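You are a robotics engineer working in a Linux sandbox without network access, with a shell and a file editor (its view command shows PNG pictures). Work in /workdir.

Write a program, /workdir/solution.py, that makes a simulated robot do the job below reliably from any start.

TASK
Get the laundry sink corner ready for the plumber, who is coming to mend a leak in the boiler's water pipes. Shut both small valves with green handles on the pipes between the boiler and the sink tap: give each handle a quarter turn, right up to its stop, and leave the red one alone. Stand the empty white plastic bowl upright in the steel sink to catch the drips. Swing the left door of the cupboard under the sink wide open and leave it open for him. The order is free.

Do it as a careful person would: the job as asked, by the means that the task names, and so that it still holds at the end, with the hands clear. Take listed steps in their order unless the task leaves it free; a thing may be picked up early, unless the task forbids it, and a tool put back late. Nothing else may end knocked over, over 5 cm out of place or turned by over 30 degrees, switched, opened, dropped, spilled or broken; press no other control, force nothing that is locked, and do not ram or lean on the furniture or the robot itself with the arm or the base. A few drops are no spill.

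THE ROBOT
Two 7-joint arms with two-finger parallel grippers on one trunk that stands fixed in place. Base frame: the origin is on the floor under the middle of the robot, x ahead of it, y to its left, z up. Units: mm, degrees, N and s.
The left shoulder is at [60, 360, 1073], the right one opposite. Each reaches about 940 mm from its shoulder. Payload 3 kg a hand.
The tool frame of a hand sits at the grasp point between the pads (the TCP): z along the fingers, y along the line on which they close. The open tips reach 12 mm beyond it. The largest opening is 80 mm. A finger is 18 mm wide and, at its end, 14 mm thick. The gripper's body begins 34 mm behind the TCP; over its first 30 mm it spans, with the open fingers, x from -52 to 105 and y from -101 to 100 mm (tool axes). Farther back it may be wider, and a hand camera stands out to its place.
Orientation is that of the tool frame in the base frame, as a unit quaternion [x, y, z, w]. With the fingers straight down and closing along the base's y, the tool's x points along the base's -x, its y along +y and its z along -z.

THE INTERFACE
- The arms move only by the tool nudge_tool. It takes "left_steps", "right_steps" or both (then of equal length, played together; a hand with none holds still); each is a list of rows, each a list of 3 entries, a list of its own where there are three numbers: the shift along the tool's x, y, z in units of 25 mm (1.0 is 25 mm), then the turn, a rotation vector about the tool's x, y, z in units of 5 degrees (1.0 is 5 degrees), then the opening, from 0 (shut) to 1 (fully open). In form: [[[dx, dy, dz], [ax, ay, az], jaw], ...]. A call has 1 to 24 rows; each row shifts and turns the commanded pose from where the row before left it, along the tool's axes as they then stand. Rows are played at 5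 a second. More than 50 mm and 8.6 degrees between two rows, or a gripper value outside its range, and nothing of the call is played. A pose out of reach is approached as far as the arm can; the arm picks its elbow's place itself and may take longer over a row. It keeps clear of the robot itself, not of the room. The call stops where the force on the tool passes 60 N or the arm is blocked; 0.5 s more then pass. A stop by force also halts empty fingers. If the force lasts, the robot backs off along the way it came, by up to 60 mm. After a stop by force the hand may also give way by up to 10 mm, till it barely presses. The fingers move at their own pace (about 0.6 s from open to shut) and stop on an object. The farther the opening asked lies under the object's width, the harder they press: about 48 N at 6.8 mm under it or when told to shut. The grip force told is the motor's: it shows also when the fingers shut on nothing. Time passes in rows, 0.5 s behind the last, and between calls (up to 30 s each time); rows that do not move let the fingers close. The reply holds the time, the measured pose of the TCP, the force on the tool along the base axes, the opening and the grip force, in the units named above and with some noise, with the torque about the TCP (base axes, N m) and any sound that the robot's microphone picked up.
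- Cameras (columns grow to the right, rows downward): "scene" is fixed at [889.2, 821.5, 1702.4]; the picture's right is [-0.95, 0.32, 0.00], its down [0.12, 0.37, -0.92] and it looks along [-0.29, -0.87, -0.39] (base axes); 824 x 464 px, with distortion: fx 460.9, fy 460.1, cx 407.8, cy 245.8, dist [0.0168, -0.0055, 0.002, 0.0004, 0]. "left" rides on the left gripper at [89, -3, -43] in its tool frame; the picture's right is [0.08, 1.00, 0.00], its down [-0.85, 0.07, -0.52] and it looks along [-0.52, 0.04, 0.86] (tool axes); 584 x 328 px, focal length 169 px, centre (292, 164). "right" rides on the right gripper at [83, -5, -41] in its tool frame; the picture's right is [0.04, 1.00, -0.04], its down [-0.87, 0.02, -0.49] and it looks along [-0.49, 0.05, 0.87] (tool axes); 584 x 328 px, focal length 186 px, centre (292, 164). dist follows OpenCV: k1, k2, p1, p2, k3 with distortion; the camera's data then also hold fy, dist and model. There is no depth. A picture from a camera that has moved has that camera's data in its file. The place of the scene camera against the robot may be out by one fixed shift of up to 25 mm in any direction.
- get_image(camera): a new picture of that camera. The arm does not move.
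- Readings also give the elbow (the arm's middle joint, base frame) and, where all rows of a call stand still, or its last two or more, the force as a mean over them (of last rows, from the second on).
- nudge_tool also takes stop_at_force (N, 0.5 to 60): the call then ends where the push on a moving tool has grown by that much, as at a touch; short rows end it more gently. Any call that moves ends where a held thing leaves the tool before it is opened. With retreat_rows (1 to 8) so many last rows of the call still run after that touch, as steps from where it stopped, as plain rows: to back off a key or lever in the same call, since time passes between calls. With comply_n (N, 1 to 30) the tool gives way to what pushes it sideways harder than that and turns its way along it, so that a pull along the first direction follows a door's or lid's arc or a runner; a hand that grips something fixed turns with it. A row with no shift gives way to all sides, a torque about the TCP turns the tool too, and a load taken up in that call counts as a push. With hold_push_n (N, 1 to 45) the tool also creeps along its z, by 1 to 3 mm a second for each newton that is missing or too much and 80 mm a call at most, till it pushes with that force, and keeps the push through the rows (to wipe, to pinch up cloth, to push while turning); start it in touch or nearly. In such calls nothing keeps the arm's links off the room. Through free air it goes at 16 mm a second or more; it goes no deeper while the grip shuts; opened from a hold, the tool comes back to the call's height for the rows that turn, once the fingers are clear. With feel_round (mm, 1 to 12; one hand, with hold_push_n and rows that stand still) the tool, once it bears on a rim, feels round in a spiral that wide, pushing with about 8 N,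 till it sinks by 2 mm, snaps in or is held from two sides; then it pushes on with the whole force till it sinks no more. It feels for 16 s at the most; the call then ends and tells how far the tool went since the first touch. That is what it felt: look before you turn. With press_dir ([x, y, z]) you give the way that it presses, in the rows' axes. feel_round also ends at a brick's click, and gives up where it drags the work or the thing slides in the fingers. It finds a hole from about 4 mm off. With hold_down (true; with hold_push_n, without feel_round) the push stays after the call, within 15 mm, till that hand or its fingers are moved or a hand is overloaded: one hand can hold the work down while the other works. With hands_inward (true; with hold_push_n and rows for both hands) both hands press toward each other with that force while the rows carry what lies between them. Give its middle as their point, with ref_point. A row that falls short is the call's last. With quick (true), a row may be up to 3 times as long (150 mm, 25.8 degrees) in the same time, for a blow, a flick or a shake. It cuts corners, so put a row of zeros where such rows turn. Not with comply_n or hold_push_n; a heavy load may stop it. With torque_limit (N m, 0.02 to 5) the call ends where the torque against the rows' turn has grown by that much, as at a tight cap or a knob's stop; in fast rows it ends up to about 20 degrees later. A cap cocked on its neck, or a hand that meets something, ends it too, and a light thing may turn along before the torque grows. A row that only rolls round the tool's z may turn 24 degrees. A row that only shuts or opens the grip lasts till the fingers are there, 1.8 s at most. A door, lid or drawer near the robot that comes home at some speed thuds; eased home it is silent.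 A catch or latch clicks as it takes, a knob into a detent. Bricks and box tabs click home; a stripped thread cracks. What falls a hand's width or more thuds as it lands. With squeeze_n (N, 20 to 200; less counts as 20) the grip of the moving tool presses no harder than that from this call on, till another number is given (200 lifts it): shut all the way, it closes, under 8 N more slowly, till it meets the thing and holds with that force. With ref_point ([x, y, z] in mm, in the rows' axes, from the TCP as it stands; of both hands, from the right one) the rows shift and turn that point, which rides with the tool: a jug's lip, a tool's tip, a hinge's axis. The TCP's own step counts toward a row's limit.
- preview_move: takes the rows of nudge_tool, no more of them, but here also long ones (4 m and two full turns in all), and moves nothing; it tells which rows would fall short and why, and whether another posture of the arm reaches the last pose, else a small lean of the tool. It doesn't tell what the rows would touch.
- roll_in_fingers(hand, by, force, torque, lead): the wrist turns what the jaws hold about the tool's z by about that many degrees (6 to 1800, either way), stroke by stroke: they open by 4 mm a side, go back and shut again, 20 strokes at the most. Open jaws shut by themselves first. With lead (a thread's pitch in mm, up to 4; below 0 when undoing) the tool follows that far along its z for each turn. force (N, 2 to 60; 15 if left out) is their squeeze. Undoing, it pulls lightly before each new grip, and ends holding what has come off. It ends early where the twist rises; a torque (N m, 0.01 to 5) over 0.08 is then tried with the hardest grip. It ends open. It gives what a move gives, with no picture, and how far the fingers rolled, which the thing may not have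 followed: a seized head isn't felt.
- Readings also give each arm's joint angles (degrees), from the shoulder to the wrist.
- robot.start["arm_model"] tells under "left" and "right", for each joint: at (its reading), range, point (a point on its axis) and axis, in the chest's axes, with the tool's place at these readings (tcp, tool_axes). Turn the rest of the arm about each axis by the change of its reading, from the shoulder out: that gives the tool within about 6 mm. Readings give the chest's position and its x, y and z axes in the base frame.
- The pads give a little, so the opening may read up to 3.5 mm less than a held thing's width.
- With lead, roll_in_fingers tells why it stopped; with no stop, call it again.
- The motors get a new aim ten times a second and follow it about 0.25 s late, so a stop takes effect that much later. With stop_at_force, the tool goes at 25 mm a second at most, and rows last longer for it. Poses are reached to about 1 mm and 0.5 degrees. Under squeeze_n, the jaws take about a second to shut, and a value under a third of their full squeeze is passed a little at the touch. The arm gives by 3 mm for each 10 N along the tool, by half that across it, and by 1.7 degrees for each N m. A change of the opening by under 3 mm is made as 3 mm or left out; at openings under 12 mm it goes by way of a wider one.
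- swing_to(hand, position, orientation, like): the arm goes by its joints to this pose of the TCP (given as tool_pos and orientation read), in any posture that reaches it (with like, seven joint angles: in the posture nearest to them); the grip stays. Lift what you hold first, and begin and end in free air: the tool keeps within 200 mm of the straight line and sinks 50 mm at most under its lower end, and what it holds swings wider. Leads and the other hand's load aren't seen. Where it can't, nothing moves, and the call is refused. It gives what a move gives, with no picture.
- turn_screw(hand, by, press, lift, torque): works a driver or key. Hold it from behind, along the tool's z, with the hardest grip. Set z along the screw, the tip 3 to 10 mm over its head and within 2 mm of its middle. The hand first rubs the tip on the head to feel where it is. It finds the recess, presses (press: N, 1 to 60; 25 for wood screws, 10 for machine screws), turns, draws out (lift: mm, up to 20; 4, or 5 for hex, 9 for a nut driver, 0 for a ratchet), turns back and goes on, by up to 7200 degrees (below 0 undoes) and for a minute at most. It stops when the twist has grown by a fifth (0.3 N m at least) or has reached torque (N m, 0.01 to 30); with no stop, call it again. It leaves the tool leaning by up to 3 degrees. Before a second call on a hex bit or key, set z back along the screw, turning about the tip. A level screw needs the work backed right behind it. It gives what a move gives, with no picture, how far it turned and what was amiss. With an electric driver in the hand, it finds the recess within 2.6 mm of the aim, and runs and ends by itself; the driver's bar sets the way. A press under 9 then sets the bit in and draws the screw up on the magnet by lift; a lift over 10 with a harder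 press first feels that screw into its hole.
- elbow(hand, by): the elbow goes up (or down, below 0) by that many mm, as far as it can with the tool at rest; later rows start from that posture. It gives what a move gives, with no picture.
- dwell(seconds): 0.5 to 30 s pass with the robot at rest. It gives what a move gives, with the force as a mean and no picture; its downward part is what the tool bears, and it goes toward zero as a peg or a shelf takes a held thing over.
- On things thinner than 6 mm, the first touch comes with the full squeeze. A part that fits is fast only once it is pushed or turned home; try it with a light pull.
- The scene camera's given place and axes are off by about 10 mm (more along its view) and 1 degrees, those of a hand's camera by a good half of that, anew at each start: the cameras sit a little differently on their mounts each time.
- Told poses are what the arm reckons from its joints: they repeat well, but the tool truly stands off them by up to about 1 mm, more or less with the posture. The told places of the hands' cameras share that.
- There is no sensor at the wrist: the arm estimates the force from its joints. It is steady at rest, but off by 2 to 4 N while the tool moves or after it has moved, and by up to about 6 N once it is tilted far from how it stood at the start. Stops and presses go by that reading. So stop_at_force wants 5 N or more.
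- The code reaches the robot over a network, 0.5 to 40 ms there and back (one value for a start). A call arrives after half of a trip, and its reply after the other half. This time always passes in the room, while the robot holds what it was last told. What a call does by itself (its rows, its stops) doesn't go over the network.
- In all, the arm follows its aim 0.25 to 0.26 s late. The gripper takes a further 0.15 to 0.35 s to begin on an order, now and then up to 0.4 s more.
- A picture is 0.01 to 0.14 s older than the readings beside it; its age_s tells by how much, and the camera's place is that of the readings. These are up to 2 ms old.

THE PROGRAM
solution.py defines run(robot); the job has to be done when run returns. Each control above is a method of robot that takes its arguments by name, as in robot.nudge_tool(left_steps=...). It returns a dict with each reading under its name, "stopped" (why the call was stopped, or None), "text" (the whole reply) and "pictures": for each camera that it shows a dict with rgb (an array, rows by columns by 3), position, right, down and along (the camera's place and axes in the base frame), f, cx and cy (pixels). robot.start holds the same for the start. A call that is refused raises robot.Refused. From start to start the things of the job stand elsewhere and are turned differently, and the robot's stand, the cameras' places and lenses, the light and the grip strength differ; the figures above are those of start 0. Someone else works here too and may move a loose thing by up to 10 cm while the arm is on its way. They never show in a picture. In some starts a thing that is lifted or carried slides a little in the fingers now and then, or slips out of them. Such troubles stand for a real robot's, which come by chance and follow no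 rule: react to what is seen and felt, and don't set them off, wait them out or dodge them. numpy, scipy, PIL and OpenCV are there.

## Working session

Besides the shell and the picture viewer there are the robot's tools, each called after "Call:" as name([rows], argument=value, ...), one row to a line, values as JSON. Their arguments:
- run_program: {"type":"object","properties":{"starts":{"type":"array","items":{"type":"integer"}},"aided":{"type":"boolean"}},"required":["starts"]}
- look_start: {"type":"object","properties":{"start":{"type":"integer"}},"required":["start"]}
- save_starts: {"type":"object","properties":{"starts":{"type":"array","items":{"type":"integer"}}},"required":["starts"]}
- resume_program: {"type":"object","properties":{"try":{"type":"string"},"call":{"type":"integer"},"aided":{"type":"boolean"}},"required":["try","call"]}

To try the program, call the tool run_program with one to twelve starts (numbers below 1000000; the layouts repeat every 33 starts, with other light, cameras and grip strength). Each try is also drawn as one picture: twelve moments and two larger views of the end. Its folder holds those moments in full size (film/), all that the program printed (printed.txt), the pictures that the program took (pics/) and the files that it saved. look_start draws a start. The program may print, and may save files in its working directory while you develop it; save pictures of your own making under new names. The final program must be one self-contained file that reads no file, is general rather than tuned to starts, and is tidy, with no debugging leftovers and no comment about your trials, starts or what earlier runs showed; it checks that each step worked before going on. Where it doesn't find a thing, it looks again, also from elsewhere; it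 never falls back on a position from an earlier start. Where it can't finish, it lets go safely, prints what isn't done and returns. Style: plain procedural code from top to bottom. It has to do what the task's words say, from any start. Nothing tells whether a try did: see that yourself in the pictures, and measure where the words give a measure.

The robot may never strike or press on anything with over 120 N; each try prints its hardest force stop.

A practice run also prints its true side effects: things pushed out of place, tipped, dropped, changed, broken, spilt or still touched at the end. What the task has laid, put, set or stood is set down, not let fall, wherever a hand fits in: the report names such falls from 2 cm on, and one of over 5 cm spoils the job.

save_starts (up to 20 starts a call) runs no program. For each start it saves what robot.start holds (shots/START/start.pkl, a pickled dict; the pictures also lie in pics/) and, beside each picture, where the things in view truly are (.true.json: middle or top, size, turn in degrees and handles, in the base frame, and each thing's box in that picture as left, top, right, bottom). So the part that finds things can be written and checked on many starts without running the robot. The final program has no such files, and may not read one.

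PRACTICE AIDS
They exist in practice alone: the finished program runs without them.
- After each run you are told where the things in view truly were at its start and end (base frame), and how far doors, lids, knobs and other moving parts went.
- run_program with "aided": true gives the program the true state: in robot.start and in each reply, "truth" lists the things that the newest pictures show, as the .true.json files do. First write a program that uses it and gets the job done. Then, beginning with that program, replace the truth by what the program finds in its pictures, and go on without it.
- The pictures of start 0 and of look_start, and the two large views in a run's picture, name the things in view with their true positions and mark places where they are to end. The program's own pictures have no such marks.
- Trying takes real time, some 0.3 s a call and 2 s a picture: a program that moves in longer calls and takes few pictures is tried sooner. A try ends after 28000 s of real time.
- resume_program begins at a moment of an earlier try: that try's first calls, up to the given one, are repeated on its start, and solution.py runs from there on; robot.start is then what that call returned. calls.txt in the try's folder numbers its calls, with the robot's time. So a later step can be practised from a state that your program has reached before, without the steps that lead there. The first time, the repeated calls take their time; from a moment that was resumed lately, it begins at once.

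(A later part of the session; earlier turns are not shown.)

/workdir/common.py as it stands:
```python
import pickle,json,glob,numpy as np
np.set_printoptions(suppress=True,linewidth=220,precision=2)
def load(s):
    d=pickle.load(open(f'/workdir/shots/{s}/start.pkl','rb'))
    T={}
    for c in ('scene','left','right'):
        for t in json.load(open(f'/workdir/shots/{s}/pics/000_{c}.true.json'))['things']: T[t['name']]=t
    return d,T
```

View /workdir/pics/r.png

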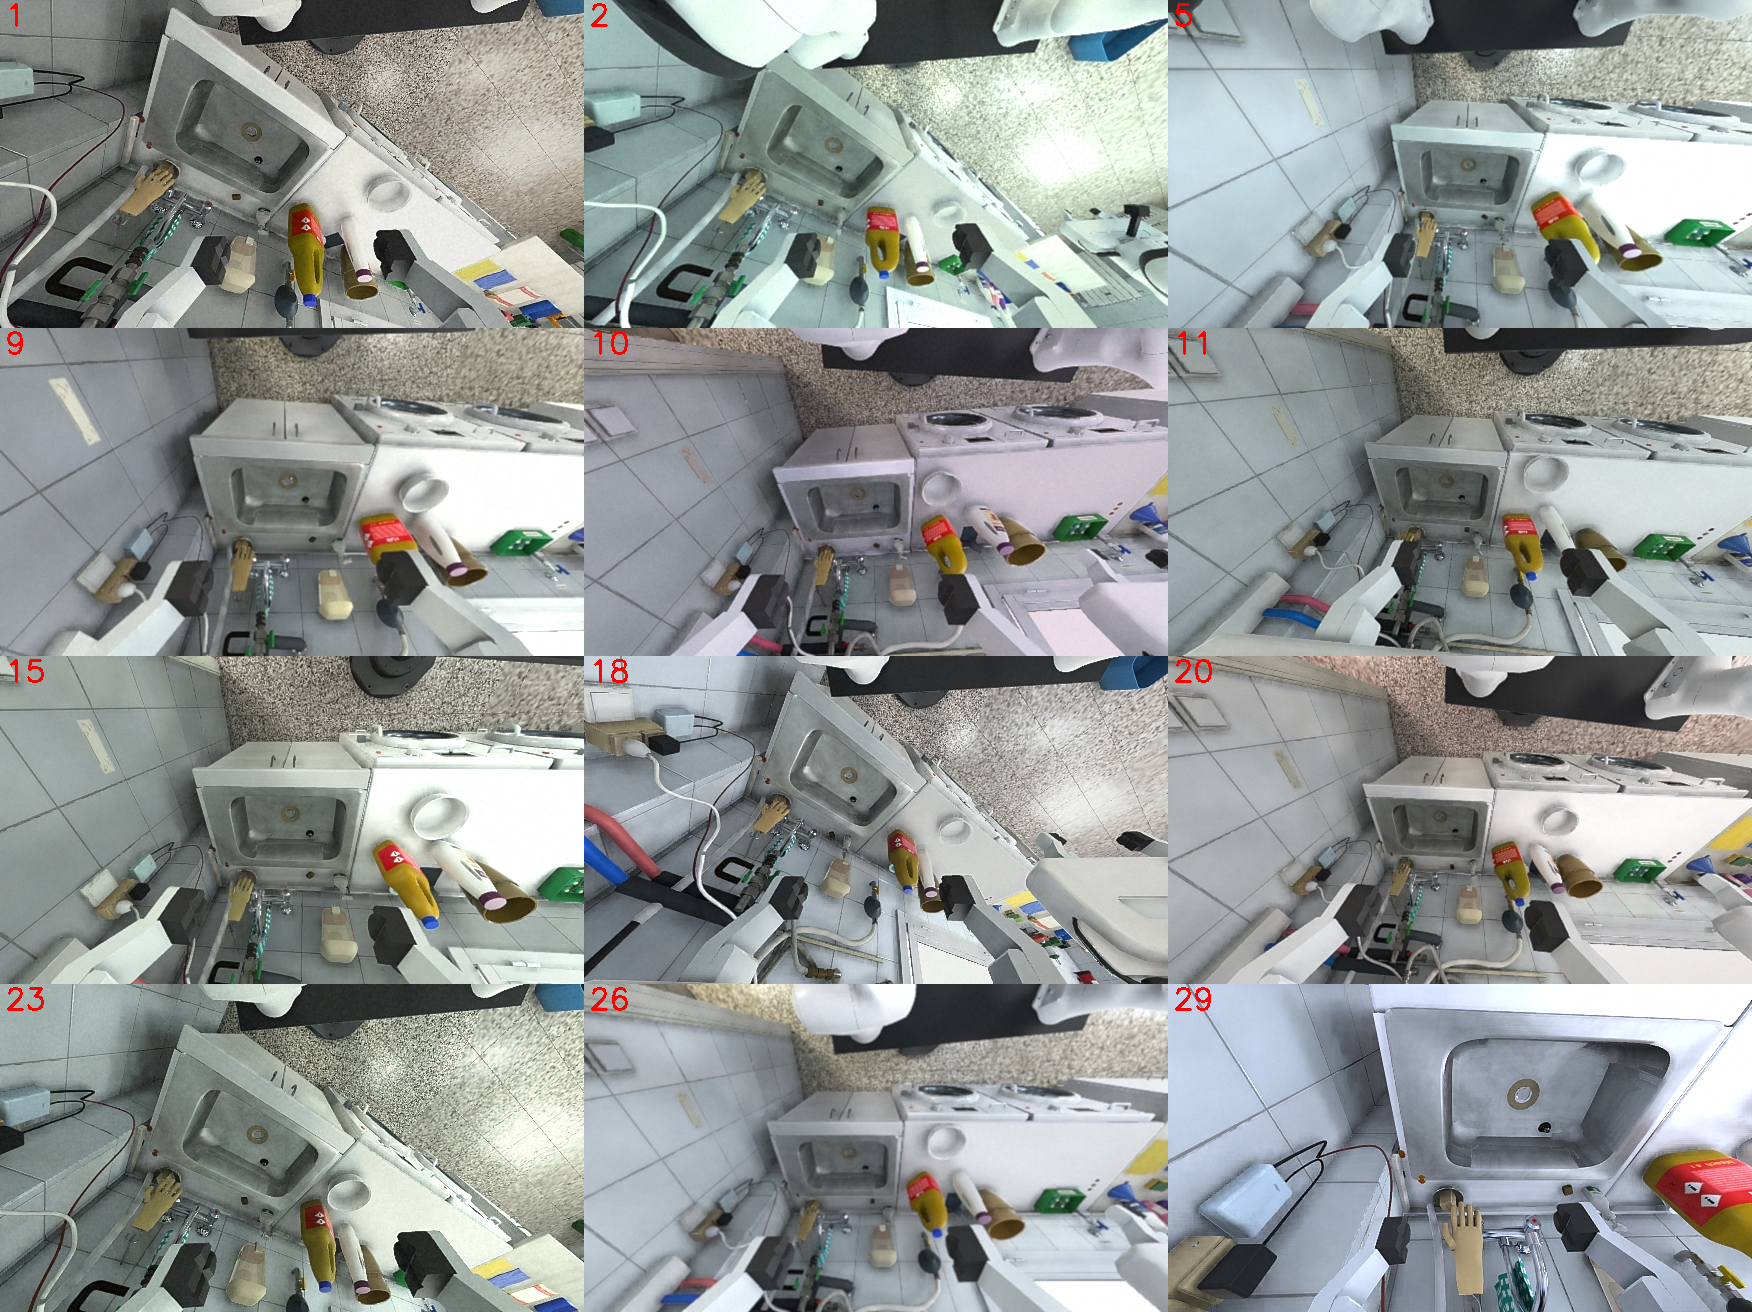

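```bash
mkdir -p /workdir/dev && cd /workdir && cat > dev/lib0.py <<'E'
import pickle
import numpy as np
import cv2
from scipy.spatial.transform import Rotation as Rot

def unit(v):
    v = np.asarray(v, float)
    return v / np.linalg.norm(v, axis=-1, keepdims=True)

def turn(axis, deg):
    return Rot.from_rotvec(unit(axis) * np.radians(deg)).as_matrix()

def frame(z, x):
    z = unit(z); x = np.asarray(x, float)
    x = unit(x - z * (x @ z))
    return np.column_stack([x, np.cross(z, x), z])

def make_arm(start, hand):
    m = start['arm_model'][hand]
    C = np.array(start['chest axes']).T; c = np.array(start['chest position'])
    axis = unit(m['axis']) @ C.T
    K = np.array([np.cross(np.eye(3), a) for a in axis])
    return dict(at=np.array(m['at']), lo=np.array(m['range'])[:, 0], hi=np.array(m['range'])[:, 1], axis=axis, K=K, KK=K @ K,
                point=np.array(m['point']) @ C.T + c, tcp=C @ m['tcp'] + c, R=C @ np.array(m['tool_axes']).T)

def links(arm, q):
    a = np.radians(np.atleast_2d(q) - arm['at'])
    E = np.eye(3) + np.sin(a)[..., None, None] * arm['K'] + (1 - np.cos(a))[..., None, None] * arm['KK']
    e = arm['point'] - np.einsum('njab,jb->nja', E, arm['point'])
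    for j in range(1, 7):
        e[:, j] = e[:, j - 1] + np.einsum('nab,nb->na', E[:, j - 1], e[:, j])
        E[:, j] = E[:, j - 1] @ E[:, j]
    return E, e

def fk(arm, q):
    E, e = links(arm, q)
    return E[:, 6] @ arm['tcp'] + e[:, 6], E[:, 6] @ arm['R']

def ik(arm, p, R, seeds, iters=60):
    q = np.array(np.atleast_2d(seeds), float)
    for _ in range(iters):
        E, e = links(arm, q)
        tp, tR = E[:, 6] @ arm['tcp'] + e[:, 6], E[:, 6] @ arm['R']
        err = np.hstack([(p - tp) / 300, Rot.from_matrix(R @ tR.transpose(0, 2, 1)).as_rotvec()])
        ax = np.einsum('njab,jb->nja', E, arm['axis'])
        pt = np.einsum('njab,jb->nja', E, arm['point']) + e
        Jt = np.concatenate([np.cross(ax, tp[:, None] - pt) / 300, ax], 2)
        d = (Jt @ np.linalg.solve(Jt.transpose(0, 2, 1) @ Jt + 0.003 * np.eye(6), err[..., None]))[..., 0]
        d *= np.minimum(1, 0.4 / (np.abs(d).max(1, keepdims=True) + 1e-9))
        q = np.clip(q + np.degrees(d), arm['lo'] + 3, arm['hi'] - 3)
    return q, np.linalg.norm(err, axis=1) < 0.003

def pose(r, hand):
    return np.array(r[hand + '_tool_pos']), Rot.from_quat(r[hand + '_orientation']).as_matrix()

def room_from_truth(things):
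    T = {t['name']: t for t in things}
    M = np.array([[0, 0, 735], [176.2, -53.3, 1349], [161.5, -118.1, 1384.3], [-283.1, 21.9, 724.8], [-254.7, 303, 100.7]], float)
    P = np.array([T['sink']['top'], T['green filling valve']['handles'][0], T['boiler cold inlet valve']['handles'][0],
                  T['left laundry sink door']['handles'][0], T['left laundry sink door']['pivot']], float)
    m, p = M - M.mean(0), P - P.mean(0)
    yaw = np.arctan2((m[:, 0] * p[:, 1] - m[:, 1] * p[:, 0]).sum(), (m[:, :2] * p[:, :2]).sum())
    R = Rot.from_rotvec([0, 0, yaw]).as_matrix()
    s = (p * (m @ R.T)).sum() / (m * m).sum()
    return dict(R=R, s=s, t=P.mean(0) - s * R @ M.mean(0), yaw=np.degrees(yaw))

def to_base(room, P):
    return np.asarray(P, float) @ room['R'].T * room['s'] + room['t']

def to_room(room, P):
    return (np.asarray(P, float) - room['t']) @ room['R'] / room['s']

def project(cam, P):
    d = np.asarray(P, float) - cam['position']
    z = d @ np.array(cam['along'])
    x, y = d @ np.array(cam['right']) / z, d @ np.array(cam['down']) / z
    if cam.get('dist') is not None:
        k1, k2, p1, p2, k3 = cam['dist']
        r = x * x + y * y
        g = 1 + r * (k1 + r * (k2 + r * k3))
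        x, y = x * g + 2 * p1 * x * y + p2 * (r + 2 * x * x), y * g + p1 * (r + 2 * y * y) + 2 * p2 * x * y
    return np.stack([cam['cx'] + cam['f'] * x, cam['cy'] + cam.get('fy', cam['f']) * y], -1), z

def rays(cam, uv):
    uv = np.asarray(uv, float).reshape(-1, 1, 2)
    K = np.array([[cam['f'], 0, cam['cx']], [0, cam.get('fy', cam['f']), cam['cy']], [0, 0, 1]])
    n = cv2.undistortPoints(uv, K, np.array(cam['dist'], float) if cam.get('dist') is not None else None)[:, 0]
    return unit(n[:, :1] * np.array(cam['right']) + n[:, 1:] * np.array(cam['down']) + np.array(cam['along']))
E
cat > dev/ex1.py <<'E'
def run(robot):
    st = robot.start
    print({k: type(v) for k, v in st.items()})
    room = room_from_truth(st['truth'])
    print(room)
    arms = {h: make_arm(st, h) for h in ('left', 'right')}
    last = [st]
    def go(hand, P, z, x, pics=('right',)):
        p = to_base(room, P); R = room['R'] @ frame(z, x)
        q0 = np.array(last[0][hand + '_joint angles'])
        rng = np.random.default_rng(0)
        q, ok = ik(arms[hand], p, R, q0 + rng.normal(0, 1, (60, 7)) * np.linspace(0, 60, 60)[:, None])
        if not ok.any():
            print('no ik', P); return
        q = q[ok]; q = q[np.argmin(np.linalg.norm(q - q0, axis=1))]
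        try:
            r = robot.swing_to(hand=hand, position=p.tolist(), orientation=Rot.from_matrix(R).as_quat().tolist(), like=q.tolist())
        except robot.Refused as e:
            print('refused', P, e); return
        last[0] = r
        print(P, q.round(1), r[hand + '_joint angles'], r['stopped'], r['time'], (fk(arms[hand], r[hand + '_joint angles'])[0] - r[hand + '_tool_pos']).round(1))
        for c in pics:
            robot.get_image(camera=c)
        return r
    r = go('right', [-200, 0, 1300], [0, 0, -1], [-1, 0, 0], ('right', 'scene'))
    print(r['text'])
    go('right', [-50, 0, 1150], [-0.3, 0, -1], [-1, 0, 0])
    go('right', [-50, -120, 1150], [-0.3, 0, -1], [-1, 0, 0])
    go('right', [-50, 120, 1150], [-0.3, 0, -1], [-1, 0, 0])
    go('right', [-150, -100, 1300], [1, 0, -1], [-1, 0, 0], ('right', 'scene'))
    go('right', [-150, -100, 1400], [1, 0, -0.5], [0, 0, -1])
    go('right', [-150, 50, 1400], [1, 0, -0.5], [0, 0, -1])
    go('right', [-150, -250, 1400], [1, 0, -0.5], [0, 0, -1])
    go('right', [-20, -118, 1400], [1, 0, -0.3], [0, 0, -1], ('right', 'scene'))
    go('right', [-20, -20, 1400], [1, -0.2, -0.3], [0, 0, -1])
    go('right', [40, -118, 1384], [1, 0, 0], [0, 0, -1], ('right', 'scene'))
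    go('right', [40, -118, 1384], [1, 0, 0], [0, 1, 0], ('right', 'scene'))
    go('right', [0, 0, 1350], [1, -0.2, 0], [0, 1, 0], ('right', 'scene'))
    go('right', [-150, 0, 1350], [1, 0, -0.5], [0, 0, -1], ())
    go('right', [-300, -200, 1400], [0, 0, -1], [-1, 0, 0])
E
cat dev/lib0.py dev/ex1.py > solution.py
cat > /tmp/t.py <<'E'
import sys; sys.path[:0]=['/workdir','/workdir/dev']
from common import *
from lib0 import *
A={}
for s in range(33):
    d,T=load(s); room=room_from_truth(T.values())
    for n,k in (('sink','top'),('green filling valve','handles'),('green filling valve','pivot'),('green filling valve','centre'),('boiler cold inlet valve','handles'),('boiler cold inlet valve','pivot'),('boiler cold inlet valve','centre'),('left laundry sink door','handles'),('left laundry sink door','pivot'),('left laundry sink door','centre')):
        A.setdefault((n,k),[]).append(to_room(room,np.array(T[n][k]).reshape(3)))
    for n in ('green filling valve','boiler cold inlet valve'): A.setdefault((n,'ax'),[]).append(np.array(T[n]['axis'])@room['R']*100)
    A.setdefault('yaw',[]).append([(T['sink']['yaw']-180-room['yaw']+180)%360-180,room['t'][2],(T['white plastic bowl']['foot_top_z'][0]-room['t'][2])/room['s']])
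    A.setdefault('bowl',[]).append(np.array(T['white plastic bowl']['size'])/room['s'])
for k,v in A.items(): print(k,np.mean(v,0),np.std(v,0))
E
python3 /tmp/t.py
```

```text
('sink', 'top') [  0.07  -0.05 734.91] [0.23 0.27 0.26]
('green filling valve', 'handles') [ 176.06  -53.31 1348.93] [0.24 0.22 0.21]
('green filling valve', 'pivot') [ 192.38  -65.5  1348.93] [0.29 0.3  0.21]
('green filling valve', 'centre') [ 178.29  -54.99 1348.93] [0.37 0.32 0.21]
('boiler cold inlet valve', 'handles') [ 161.68 -118.09 1384.35] [0.21 0.22 0.26]
('boiler cold inlet valve', 'pivot') [ 182.12 -118.12 1384.35] [0.28 0.31 0.26]
('boiler cold inlet valve', 'centre') [ 165.1  -118.21 1384.35] [0.38 0.31 0.26]
('left laundry sink door', 'handles') [-283.22   21.87  724.82] [0.25 0.26 0.29]
('left laundry sink door', 'pivot') [-254.69  303.08  100.78] [0.19 0.22 0.15]
('left laundry sink door', 'centre') [-245.95  140.58  482.74] [0.29 0.3  0.29]
('green filling valve', 'ax') [-79.89  60.04   0.  ] [0.34 0.21 0.  ]
('boiler cold inlet valve', 'ax') [-100.07    0.05    0.  ] [0.3  0.23 0.  ]
yaw [ -0.01   1.06 898.59] [0.29 5.4  0.33]
bowl [182.33 177.74  65.02] [4.19 3.95 1.42]
```

Call:
run_program(starts=[5], aided=true)

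```text
start 5: the program ran to its end; ended at 35 s after 33 calls; force stops 0; side effects: the machine was left at fault (overflow boiler); picture: runs/003_start5/film.png
truly, at the start (base frame, mm): green filling valve middle [907.0, -194.0, 1363.0], turned to 90.0 degrees (shut 0.0, open 90.0); boiler cold inlet valve middle [889.0, -256.0, 1399.0], turned to 90.0 degrees (shut 0.0, open 90.0); white plastic bowl middle [618.0, 450.0, 942.0], turned -116.0 degrees; sink top [731.0, -125.0, 744.0], turned 176.0 degrees; left laundry sink door middle [494.0, 34.0, 489.0], turned to 0.0 degrees (shut 0.0, open 105.0)
truly, at the end (base frame, mm): green filling valve middle [907.0, -194.0, 1363.0], turned to 90.0 degrees (shut 0.0, open 90.0); boiler cold inlet valve middle [889.0, -256.0, 1399.0], turned to 90.0 degrees (shut 0.0, open 90.0); white plastic bowl middle [618.0, 450.0, 942.0], turned -116.0 degrees; sink top [731.0, -125.0, 744.0], turned 176.0 degrees; left laundry sink door middle [494.0, 34.0, 489.0], turned to 0.0 degrees (shut 0.0, open 105.0); boiler cord middle [795.0, -453.0, 1318.0]; laundry light switch middle [127.0, -602.0, 1269.0], turned to 10.0 degrees (shut 0.0, open 10.0)
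truly, parts that move: green filling valve turns from 0 (shut) to 90 (open) degrees: 90 at the start, 90 to 90 on the way, 90 at the end; boiler cold inlet valve turns from 0 (shut) to 90 (open) degrees: 90 at the start, 90 to 90 on the way, 90 at the end; left laundry sink door turns from 0 (shut) to 105 (open) degrees: 0 at the start, 0 to 0 on the way, 0 at the end; swan neck spout turns from -40 (shut) to 40 (open) degrees: 0 at the start, 0 to 0 on the way, 0 at the end; hot tap turns from 0 (shut) to 80 (open) degrees: 0 at the start, 0 to 0 on the way, 0 at the end; cold tap turns from 0 (shut) to 80 (open) degrees: 0 at the start, 0 to 0 on the way, 0 at the end; soap dispenser button slides from 0 (shut) to 10 (open) mm: -0 at the start, -0 to -0 on the way, -0 at the end; heating flow valve turns from 0 (shut) to 90 (open) degrees: 90 at the start, 90 to 90 on the way, 90 at the end
e: 1.8
left_tool_pos: [306.5, 138.8, 1508.9]
left_orientation: [-0.001, 1.0, 0.0, 0.0]
left_force: [-0.1, -0.5, -0.2]
left_wrist_torque: [0.02, -0.08, 0.03]
left_finger_gap: 80.1
left_gripper_force: 0.1
left_joint angles: [29.7, -13.0, 8.4, 61.2, 2.5, 131.7, 39.6]
left_elbow: [62.0, 344.9, 1399.0]
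right_tool_pos: [530.2, -110.9, 1313.5]
right_orientation: [0.035, 0.999, 0.002, 0.001]
right_force: [-0.4, 0.0, -0.3]
right_wrist_torque: [-0.06, -0.19, 0.23]
right_finger_gap: 80.1
right_gripper_force: 0.0
right_joint angles: [28.6, -1.9, -0.7, 84.9, 0.1, 96.8, 31.9]
right_elbow: [123.9, -326.1, 1392.1]
chest position: [0.2, -0.1, 1073.1]
chest axes: [[1.0, 0.0, 0.0], [0.0, 1.0, 0.0], [0.0, 0.0, 1.0]]
[-50, 0, 1150] [ 18.5  37.2   0.3  48.8   6.6 109.3  24.3] [19.9, 37.1, -2.3, 49.0, 8.0, 109.1, 23.6] None 3.6 [[ 0.6 -0.6 -0.1]]
[-50, -120, 1150] [ 13.5  25.   -5.6  68.3   6.  103.1  12.7] [13.2, 25.0, -5.1, 68.3, 5.8, 102.9, 12.8] None 5.7 [[ 0.1 -0.2  0.3]]
no ik [-50, 120, 1150]
[-150, -100, 1300] [ 10.9 -25.8   6.5 125.6 -20.2  39.2  33.1] [10.8, -25.6, 6.7, 125.4, -20.0, 39.4, 33.2] None 8.9 [[0.  0.1 0.2]]
[-150, -100, 1400] [  4.4 -28.9  10.5 122.2 -29.4  28.3  39.1] [4.6, -28.8, 10.4, 122.2, -29.6, 28.3, 39.4] None 9.9 [[ 0.2  0.5 -0.7]]
[-150, 50, 1400] [  2.5 -16.1  28.  106.2 -42.   40.4  58.1] [1.9, -16.1, 28.4, 106.2, -41.7, 40.4, 57.8] None 11.3 [[ 0.5 -1.  -0.3]]
[-150, -250, 1400] [ 15.4 -35.6 -12.9 128.5 -28.   24.7  23. ] [14.0, -35.3, -11.9, 128.6, -26.9, 24.2, 22.3] None 13.4 [[ 0.3  0.3 -0.6]]
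[-20, -118, 1400] [ 10.9  -8.1  -2.6 105.9 -53.4  15.1  55.8] [11.1, -8.0, -2.7, 105.9, -52.9, 15.2, 55.1] None 15.1 [[-0.2  0.3 -0.1]]
[-20, -20, 1400] [ 17.8  -0.3   5.9  93.4 -68.2  40.7  75.1] [15.6, -0.1, 8.2, 93.1, -67.9, 41.1, 74.9] None 16.5 [[ 0.5  0.1 -0.1]]
[40, -118, 1384] [   4.4    3.8    1.3   90.7 -114.3   10.8  114.6] [6.3, 3.9, -0.6, 90.6, -114.5, 11.0, 115.0] None 18.4 [[ 0.4  0.5 -0.4]]
[40, -118, 1384] [ 81.   26.6 -85.5 105.3   0.6 -17.4 116. ] [74.9, 30.5, -75.0, 79.4, 131.5, -7.4, -12.4] None 25.1 [[ 0.3 -0.2  0.4]]
[0, 0, 1350] [  84.6   84.6 -111.2   97.3   80.7   20.2   90.8] [71.1, 49.9, -77.7, 56.3, 160.8, -32.4, -24.1] None 26.5 [[ 0.1 -0.4 -0.3]]
[-150, 0, 1350] [ 111.8   76.2 -124.5  116.4   72.8   50.5  -13. ] [28.6, -19.9, 0.9, 118.1, -55.6, 36.7, 66.6] None 32.4 [[ 0.1 -0.3  0.5]]
[-300, -200, 1400] [ 40.3 -25.8 -19.4  90.3  -9.1 113.9  23.2] [36.1, -25.3, -16.9, 90.4, -7.8, 113.5, 21.7] None 34.9 [[-0.  -0.5  0.3]]
```

```bash
cd /workdir; ls runs/003_start5 runs/003_start5/*/ | head -90; cat runs/003_start5/calls.txt | head -8 | cut -c1-300; head -5 runs/003_start5/printed.txt | cut -c1-1200
```

```text
runs/003_start5:
calls.txt
film
film.png
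pics
printed.txt
solution.py

runs/003_start5/film/:
00_0s.png
01_2s.png
02_9s.png
03_9s.png
04_15s.png
05_15s.png
06_18s.png
07_25s.png
08_25s.png
09_26s.png
10_32s.png
11_35s.png

runs/003_start5/pics/:
000_left.json
000_left.png
000_right.json
000_right.png
000_scene.json
000_scene.png
002_right.json
002_right.png
003_scene.json
003_scene.png
005_right.json
005_right.png
007_right.json
007_right.png
010_right.json
010_right.png
011_scene.json
011_scene.png
013_right.json
013_right.png
015_right.json
015_right.png
017_right.json
017_right.png
020_right.json
020_right.png
021_scene.json
021_scene.png
023_right.json
023_right.png
025_right.json
025_right.png
026_scene.json
026_scene.png
029_right.json
029_right.png
030_scene.json
030_scene.png
032_right.json
032_right.png
033_scene.json
033_scene.png
037_right.json
037_right.png
1 1.8 s swing_to
2 1.8 s get_image
3 1.8 s get_image
4 3.6 s swing_to
5 3.6 s get_image
6 5.7 s swing_to
7 5.7 s get_image
8 8.9 s swing_to
{'stopped': <class 'NoneType'>, 'text': <class 'str'>, 'time': <class 'float'>, 'left_tool_pos': <class 'list'>, 'left_orientation': <class 'list'>, 'left_force': <class 'list'>, 'left_wrist_torque': <class 'list'>, 'left_finger_gap': <class 'float'>, 'left_gripper_force': <class 'float'>, 'left_joint angles': <class 'list'>, 'left_elbow': <class 'list'>, 'right_tool_pos': <class 'list'>, 'right_orientation': <class 'list'>, 'right_force': <class 'list'>, 'right_wrist_torque': <class 'list'>, 'right_finger_gap': <class 'float'>, 'right_gripper_force': <class 'float'>, 'right_joint angles': <class 'list'>, 'right_elbow': <class 'list'>, 'chest position': <class 'list'>, 'chest axes': <class 'list'>, 'truth': <class 'list'>, 'pictures': <class 'dict'>, 'arm_model': <class 'dict'>}
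{'R': array([[ 0.99738232,  0.07230843,  0.        ],
       [-0.07230843,  0.99738232, -0.        ],
       [-0.        ,  0.        ,  1.        ]]), 's': np.float64(1.0085714301760973), 't': array([ 731.01847479, -125.4006786 ,    2.67919862]), 'yaw': np.float64(-4.14658676594742)}
[-200, 0, 1300] [30.  -1.7 -1.9 84.6 -0.1 97.1 32.2] [28.6, -1.9, -0.7, 84.9, 0.1, 96.8, 31.9] None 1.8 [[-0.2 -0.1  0.1]]
```

View /workdir/runs/003_start5/film.png

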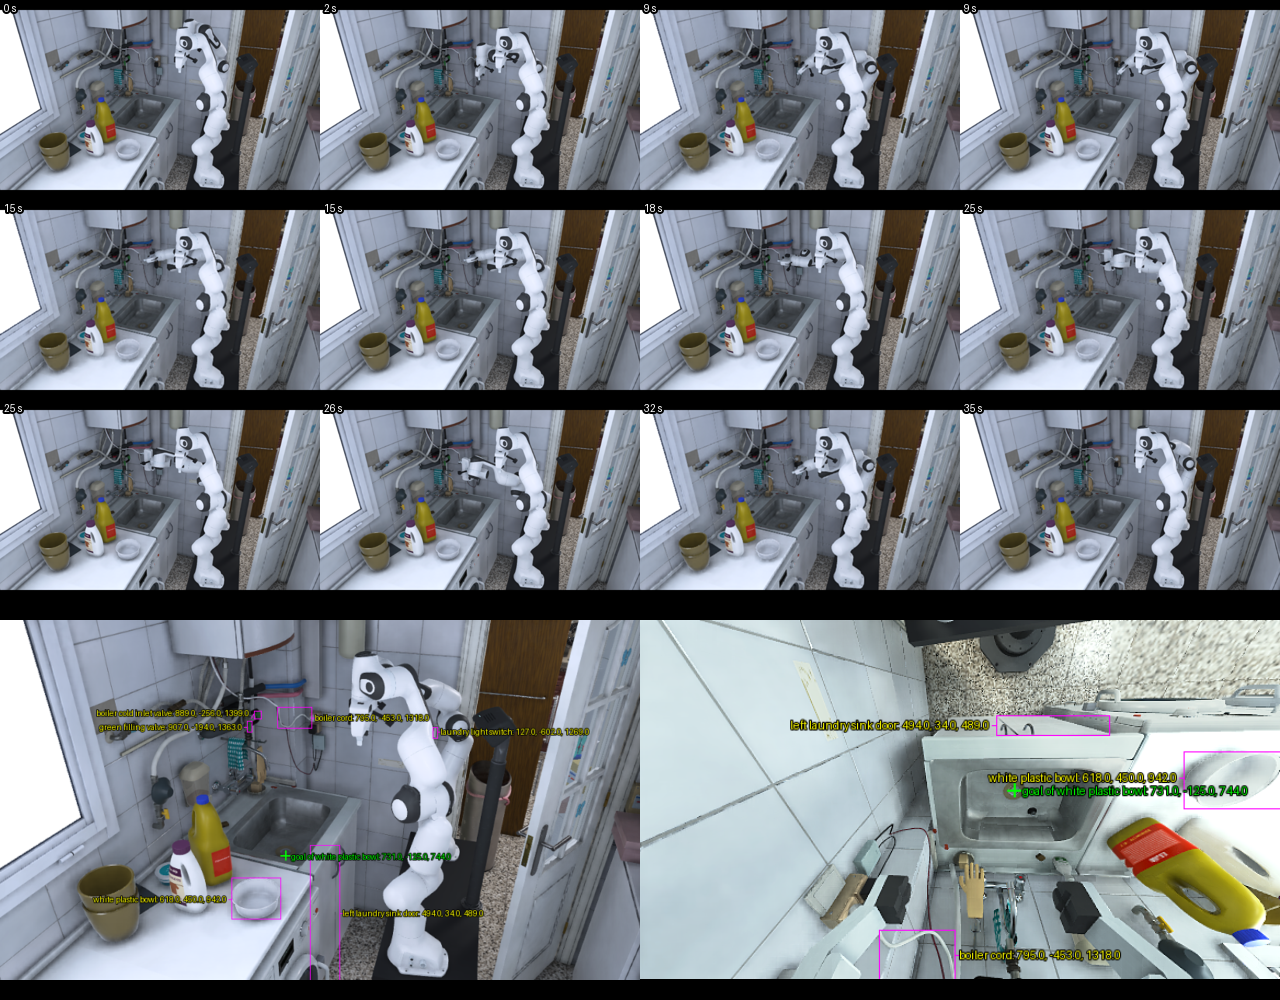

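```bash
cd /workdir; cat > mont.py <<'E'
import sys,cv2,numpy as np
out,cols,sc=sys.argv[1],int(sys.argv[2]),float(sys.argv[3])
ims=[]
for f in sys.argv[4:]:
    im=cv2.imread(f); im=cv2.resize(im,None,fx=sc,fy=sc,interpolation=cv2.INTER_CUBIC if sc>1 else cv2.INTER_AREA)
    cv2.putText(im,'/'.join(f.split('/')[-3:]).replace('pics/','').replace('.png',''),(5,14),0,0.45,(0,0,255),1); ims.append(im)
h=max(i.shape[0] for i in ims); w=max(i.shape[1] for i in ims)
ims=[cv2.copyMakeBorder(i,0,h-i.shape[0],0,w-i.shape[1],0) for i in ims]
while len(ims)%cols: ims.append(ims[0]*0)
cv2.imwrite(out,np.vstack([np.hstack(ims[i:i+cols]) for i in range(0,len(ims),cols)]))
E
P=runs/003_start5/pics; python3 mont.py pics/a.png 2 1.5 $P/020_right.png $P/023_right.png $P/025_right.png $P/029_right.png $P/032_right.png $P/005_right.png
```

```text
(no output)
```

View /workdir/pics/a.png

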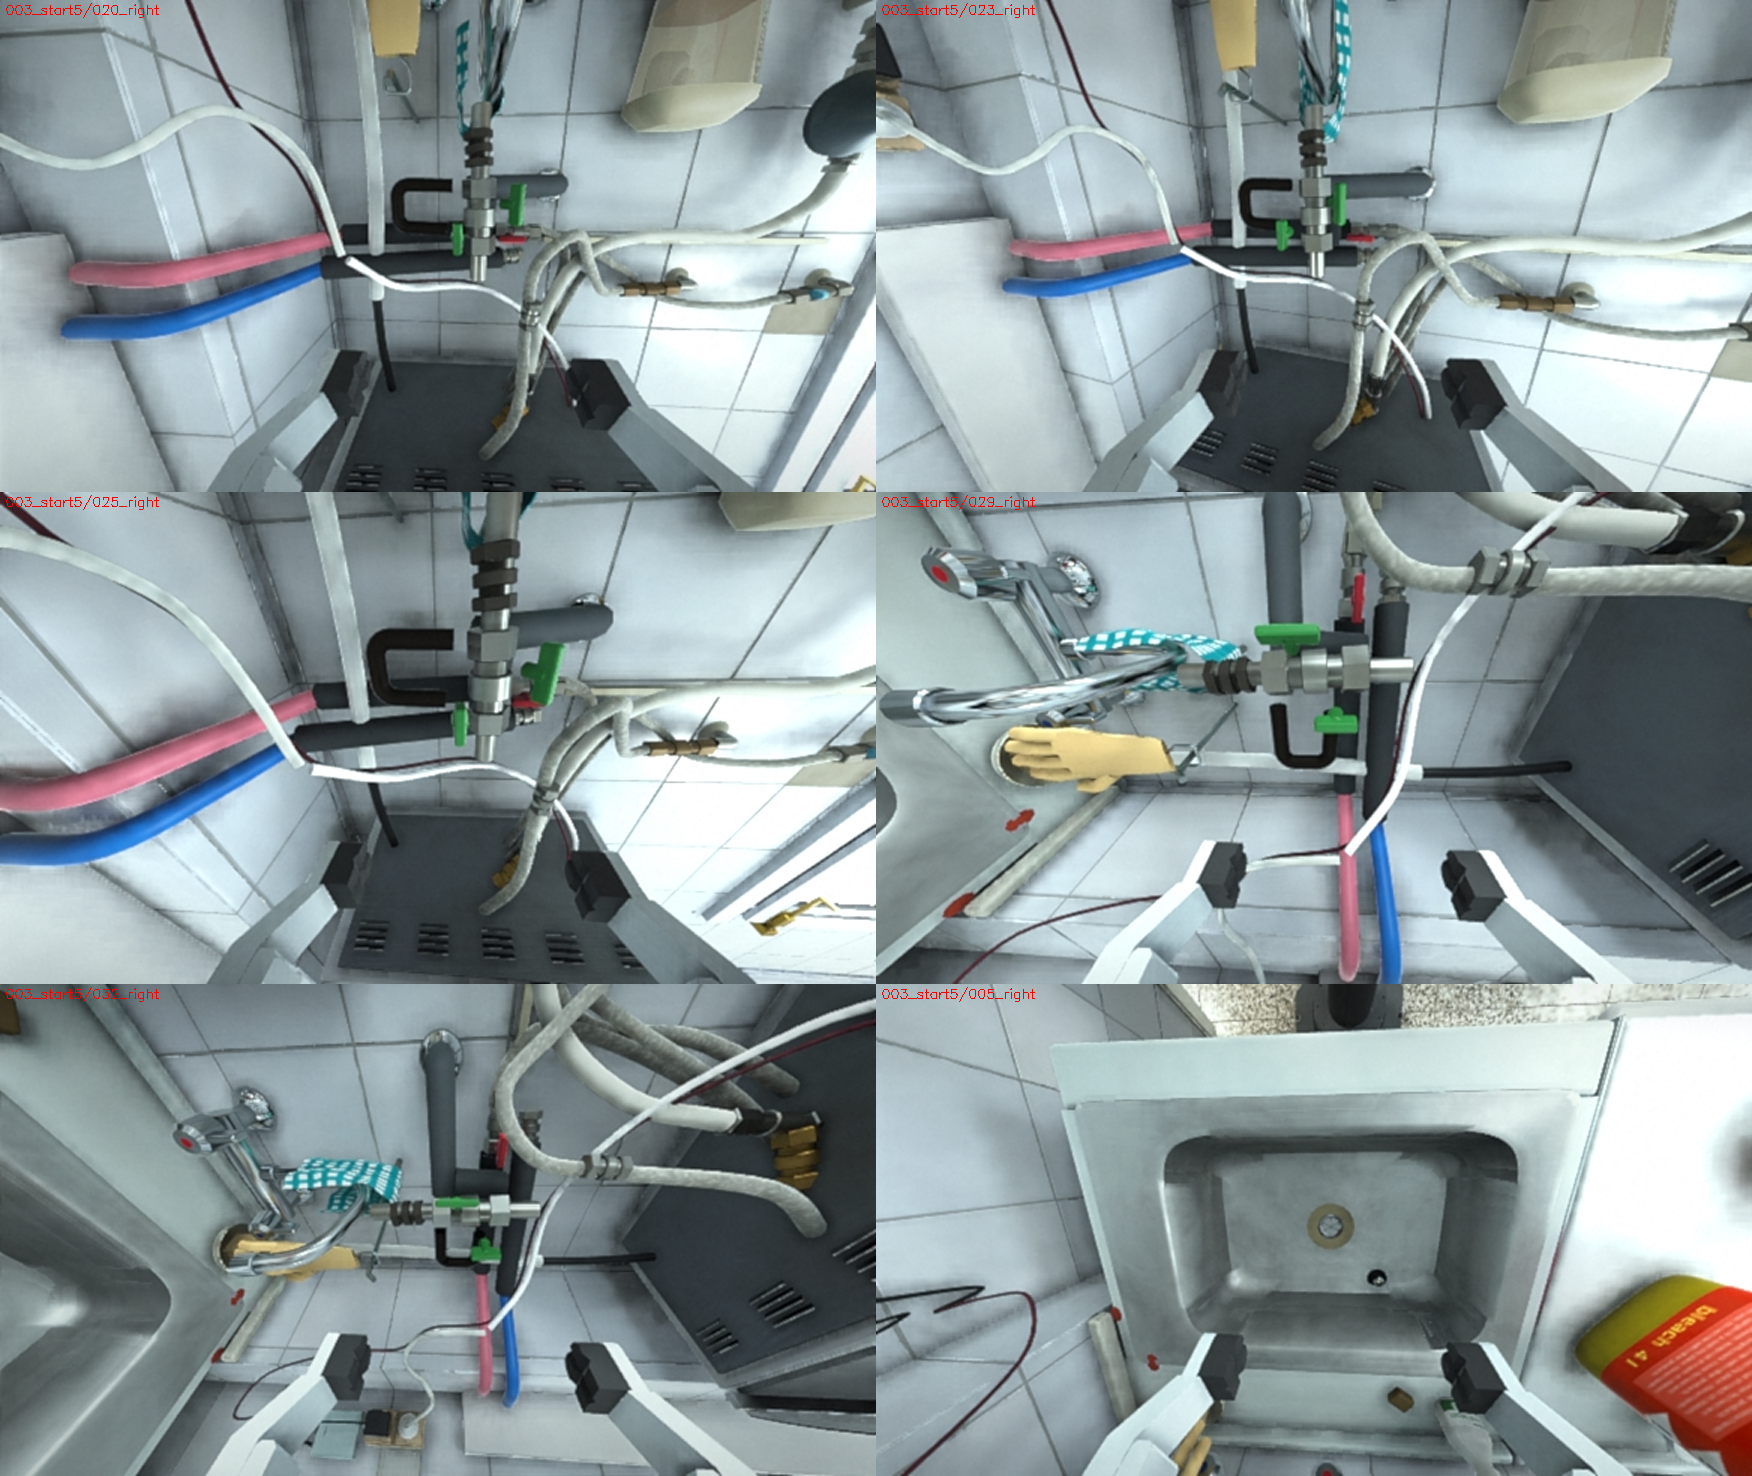

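```bash
cd /workdir; cat > solution.py <<'E'
def run(robot):
    f = round(robot.start['pictures']['scene']['f'])
    t = {461: 0, 399: 5, 389: 12, 395: 20, 411: 30}[f]
    if t:
        r = robot.dwell(seconds=t)
        print(r['text'][-200:])
E
```

```text
(no output)
```

Call:
run_program(starts=[0,2], aided=true)

```text
start 0: the program ran to its end; ended at 0 s after 0 calls; force stops 0; side effects: none; picture: runs/004_start0/film.png
truly, at the start (base frame, mm): green filling valve middle [579.0, -808.0, 1411.0], turned to 90.0 degrees (shut 0.0, open 90.0); boiler cold inlet valve middle [521.0, -843.0, 1448.0], turned to 90.0 degrees (shut 0.0, open 90.0); white plastic bowl middle [872.0, -87.0, 973.0], turned 85.0 degrees; sink top [494.0, -632.0, 769.0], turned 133.0 degrees; left laundry sink door middle [427.0, -344.0, 506.0], turned to 0.0 degrees (shut 0.0, open 105.0)
truly, at the end (base frame, mm): green filling valve middle [579.0, -808.0, 1411.0], turned to 90.0 degrees (shut 0.0, open 90.0); boiler cold inlet valve middle [521.0, -843.0, 1448.0], turned to 90.0 degrees (shut 0.0, open 90.0); white plastic bowl middle [872.0, -87.0, 973.0], turned 85.0 degrees; sink top [494.0, -632.0, 769.0], turned 133.0 degrees; left laundry sink door middle [427.0, -344.0, 506.0], turned to 0.0 degrees (shut 0.0, open 105.0)
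truly, parts that move: green filling valve turns from 0 (shut) to 90 (open) degrees: 90 at the start, 90 to 90 on the way, 90 at the end; boiler cold inlet valve turns from 0 (shut) to 90 (open) degrees: 90 at the start, 90 to 90 on the way, 90 at the end; left laundry sink door turns from 0 (shut) to 105 (open) degrees: 0 at the start, 0 to 0 on the way, 0 at the end

start 2: the program ran to its end; ended at 13 s after 1 calls; force stops 0; side effects: none; picture: runs/004_start2/film.png
truly, at the start (base frame, mm): green filling valve middle [642.0, -682.0, 1425.0], turned to 90.0 degrees (shut 0.0, open 90.0); boiler cold inlet valve middle [587.0, -722.0, 1462.0], turned to 90.0 degrees (shut 0.0, open 90.0); white plastic bowl middle [951.0, 142.0, 985.0], turned 24.0 degrees; sink top [544.0, -512.0, 778.0], turned 137.0 degrees; left laundry sink door middle [455.0, -227.0, 512.0], turned to 0.0 degrees (shut 0.0, open 105.0)
truly, at the end (base frame, mm): green filling valve middle [642.0, -682.0, 1425.0], turned to 90.0 degrees (shut 0.0, open 90.0); boiler cold inlet valve middle [587.0, -722.0, 1462.0], turned to 90.0 degrees (shut 0.0, open 90.0); white plastic bowl middle [951.0, 142.0, 985.0], turned 24.0 degrees; sink top [544.0, -512.0, 778.0], turned 137.0 degrees; left laundry sink door middle [455.0, -227.0, 512.0], turned to 0.0 degrees (shut 0.0, open 105.0)
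truly, parts that move: green filling valve turns from 0 (shut) to 90 (open) degrees: 90 at the start, 90 to 90 on the way, 90 at the end; boiler cold inlet valve turns from 0 (shut) to 90 (open) degrees: 90 at the start, 90 to 90 on the way, 90 at the end; left laundry sink door turns from 0 (shut) to 105 (open) degrees: 0 at the start, 0 to 0 on the way, 0 at the end
1
right_joint angles: [26.4, -14.6, 3.3, 41.7, 1.8, 153.0, 31.3]
right_elbow: [58.2, -355.9, 1399.9]
chest position: [0.0, -0.2, 1073.1]
chest axes: [[1.0, 0.0, 0.0], [0.0, 1.0, 0.0], [0.0, 0.0, 1.0]]
```

```bash
cd /workdir; cat > dev/tools.py <<'E'
import sys,json,glob,re,os
sys.path[:0]=['/workdir','/workdir/dev']
from common import *
from lib0 import *
from scipy.optimize import least_squares
def cam_load(f):
    c=json.load(open(f.replace('.png','.json')))
    for k in ('position','right','down','along'): c[k]=np.array(c[k],float)
    c['rgb']=cv2.imread(f)[:,:,::-1].copy(); c['name']=f
    return c
def corrected(c,x):
    A=np.column_stack([c['right'],c['down'],c['along']])
    B=A@Rot.from_rotvec(np.radians(x[3:6])).as_matrix()
    d=dict(c); d.update(position=c['position']+A@x[:3],right=B[:,0],down=B[:,1],along=B[:,2])
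    if len(x)>6: d['f']=c['f']*(1+x[6]/100)
    if len(x)>7: d['cx']=c['cx']+x[7]; d['cy']=c['cy']+x[8]
    return d
def handeye(cams,n=6,verbose=True):
    sift=cv2.SIFT_create(contrastThreshold=0.02,enable_precise_upscale=True)
    F=[]
    for c in cams:
        k,d=sift.detectAndCompute(cv2.cvtColor(c['rgb'],cv2.COLOR_RGB2GRAY),None)
        F.append((np.array([p.pt for p in k]),d))
    M=[]
    def epi(a,b,ua,ub):
        ra,rb=rays(a,ua),rays(b,ub); t=unit(b['position']-a['position'])
        na,nb=np.cross(t,ra),np.cross(t,rb)
        return (na*rb).sum(1)/np.sqrt((na**2).sum(1)+(nb**2).sum(1))*a['f']
    for i in range(len(cams)):
        for j in range(i):
            if np.linalg.norm(cams[i]['position']-cams[j]['position'])<30: continue
            m=[a for a,b in cv2.BFMatcher().knnMatch(F[i][1],F[j][1],k=2) if a.distance<0.75*b.distance]
            if len(m)<5: continue
            ua=F[i][0][[a.queryIdx for a in m]];ub=F[j][0][[a.trainIdx for a in m]]
            k=(np.abs(epi(cams[i],cams[j],ua,ub))<6)&(np.linalg.norm(ua-ub,axis=1)>4)
            if k.sum()>3: M.append((i,j,ua[k],ub[k]))
    def res(x):
        cc=[corrected(c,x) for c in cams]
        return np.concatenate([epi(cc[i],cc[j],a,b) for i,j,a,b in M]+[x[:3]/30,x[3:6]/3])
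    x=np.zeros(n)
    for fs in (2,0.7,0.3): x=least_squares(res,x,loss='cauchy',f_scale=fs).x
    if verbose: print('handeye',x,len(res(x)),np.median(np.abs(res(x*0))),np.median(np.abs(res(x))))
    return x
def in_room(c,room):
    d=dict(c); d['position']=to_room(room,c['position'])
    for k in ('right','down','along'): d[k]=c[k]@room['R']
    return d
def tri(obs):
    A=np.zeros((3,3));b=np.zeros(3)
    for c,uv in obs:
        r=rays(c,uv)[0];M=np.eye(3)-np.outer(r,r);A+=M;b+=M@c['position']
    P=np.linalg.solve(A,b)
    return P,[round(float(np.linalg.norm(project(c,P)[0]-uv)),1) for c,uv in obs]
def onplane(c,uv,ax,val):
    r=rays(c,uv); return c['position']+r*((val-c['position'][ax])/r[:,ax])[:,None]
def truth_room(s):
    return room_from_truth(load(s%33)[1].values())
E
cat > /tmp/t.py <<'E'
import sys; sys.path[:0]=['/workdir/dev']
from tools import *
cams=[cam_load(f) for f in sorted(glob.glob('runs/003_start5/pics/*_right.png'))[1:]]
print([c['name'][-13:] for c in cams])
handeye(cams,7);handeye(cams,9)
x=handeye(cams)
room=truth_room(5)
C={int(c['name'][-13:-10]):in_room(corrected(c,x),room) for c in cams}
pickle.dump(C,open('/tmp/C3.pkl','wb'))
out=[]
for k in (25,29,32,23):
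    c=C[k]; P=np.array([[176.06,-53.31,1348.93],[192.38,-65.5,1348.93],[161.68,-118.09,1384.35],[182.12,-118.12,1384.35]])
    uv,_=project(c,P); m=uv.mean(0).astype(int); S=6
    im=cv2.resize(c['rgb'][m[1]-60:m[1]+60,m[0]-70:m[0]+70,::-1],None,fx=S,fy=S,interpolation=cv2.INTER_CUBIC)
    for i,u in enumerate(uv): cv2.circle(im,tuple(((u-m+[70.5,60.5])*S).astype(int)),3,(0,0,255) if i%2==0 else (255,0,255),-1)
    out.append(im)
cv2.imwrite('pics/a.png',np.vstack([np.hstack(out[:2]),np.hstack(out[2:])]))
E
python3 /tmp/t.py
```

```text
['002_right.png', '005_right.png', '007_right.png', '010_right.png', '013_right.png', '015_right.png', '017_right.png', '020_right.png', '023_right.png', '025_right.png', '029_right.png', '032_right.png', '037_right.png']
handeye [-5.46 -1.63  1.36 -0.25  0.37 -0.21 -0.14] 1455 0.44222349088788965 0.34364191477325906
handeye [-5.92 -1.7   1.44 -0.14  0.28 -0.2  -0.19 -0.46 -0.34] 1455 0.44222349088788965 0.3404040115298866
handeye [-5.48 -1.32  0.6  -0.21  0.37 -0.21] 1455 0.44222349088788965 0.33997162150688437
```

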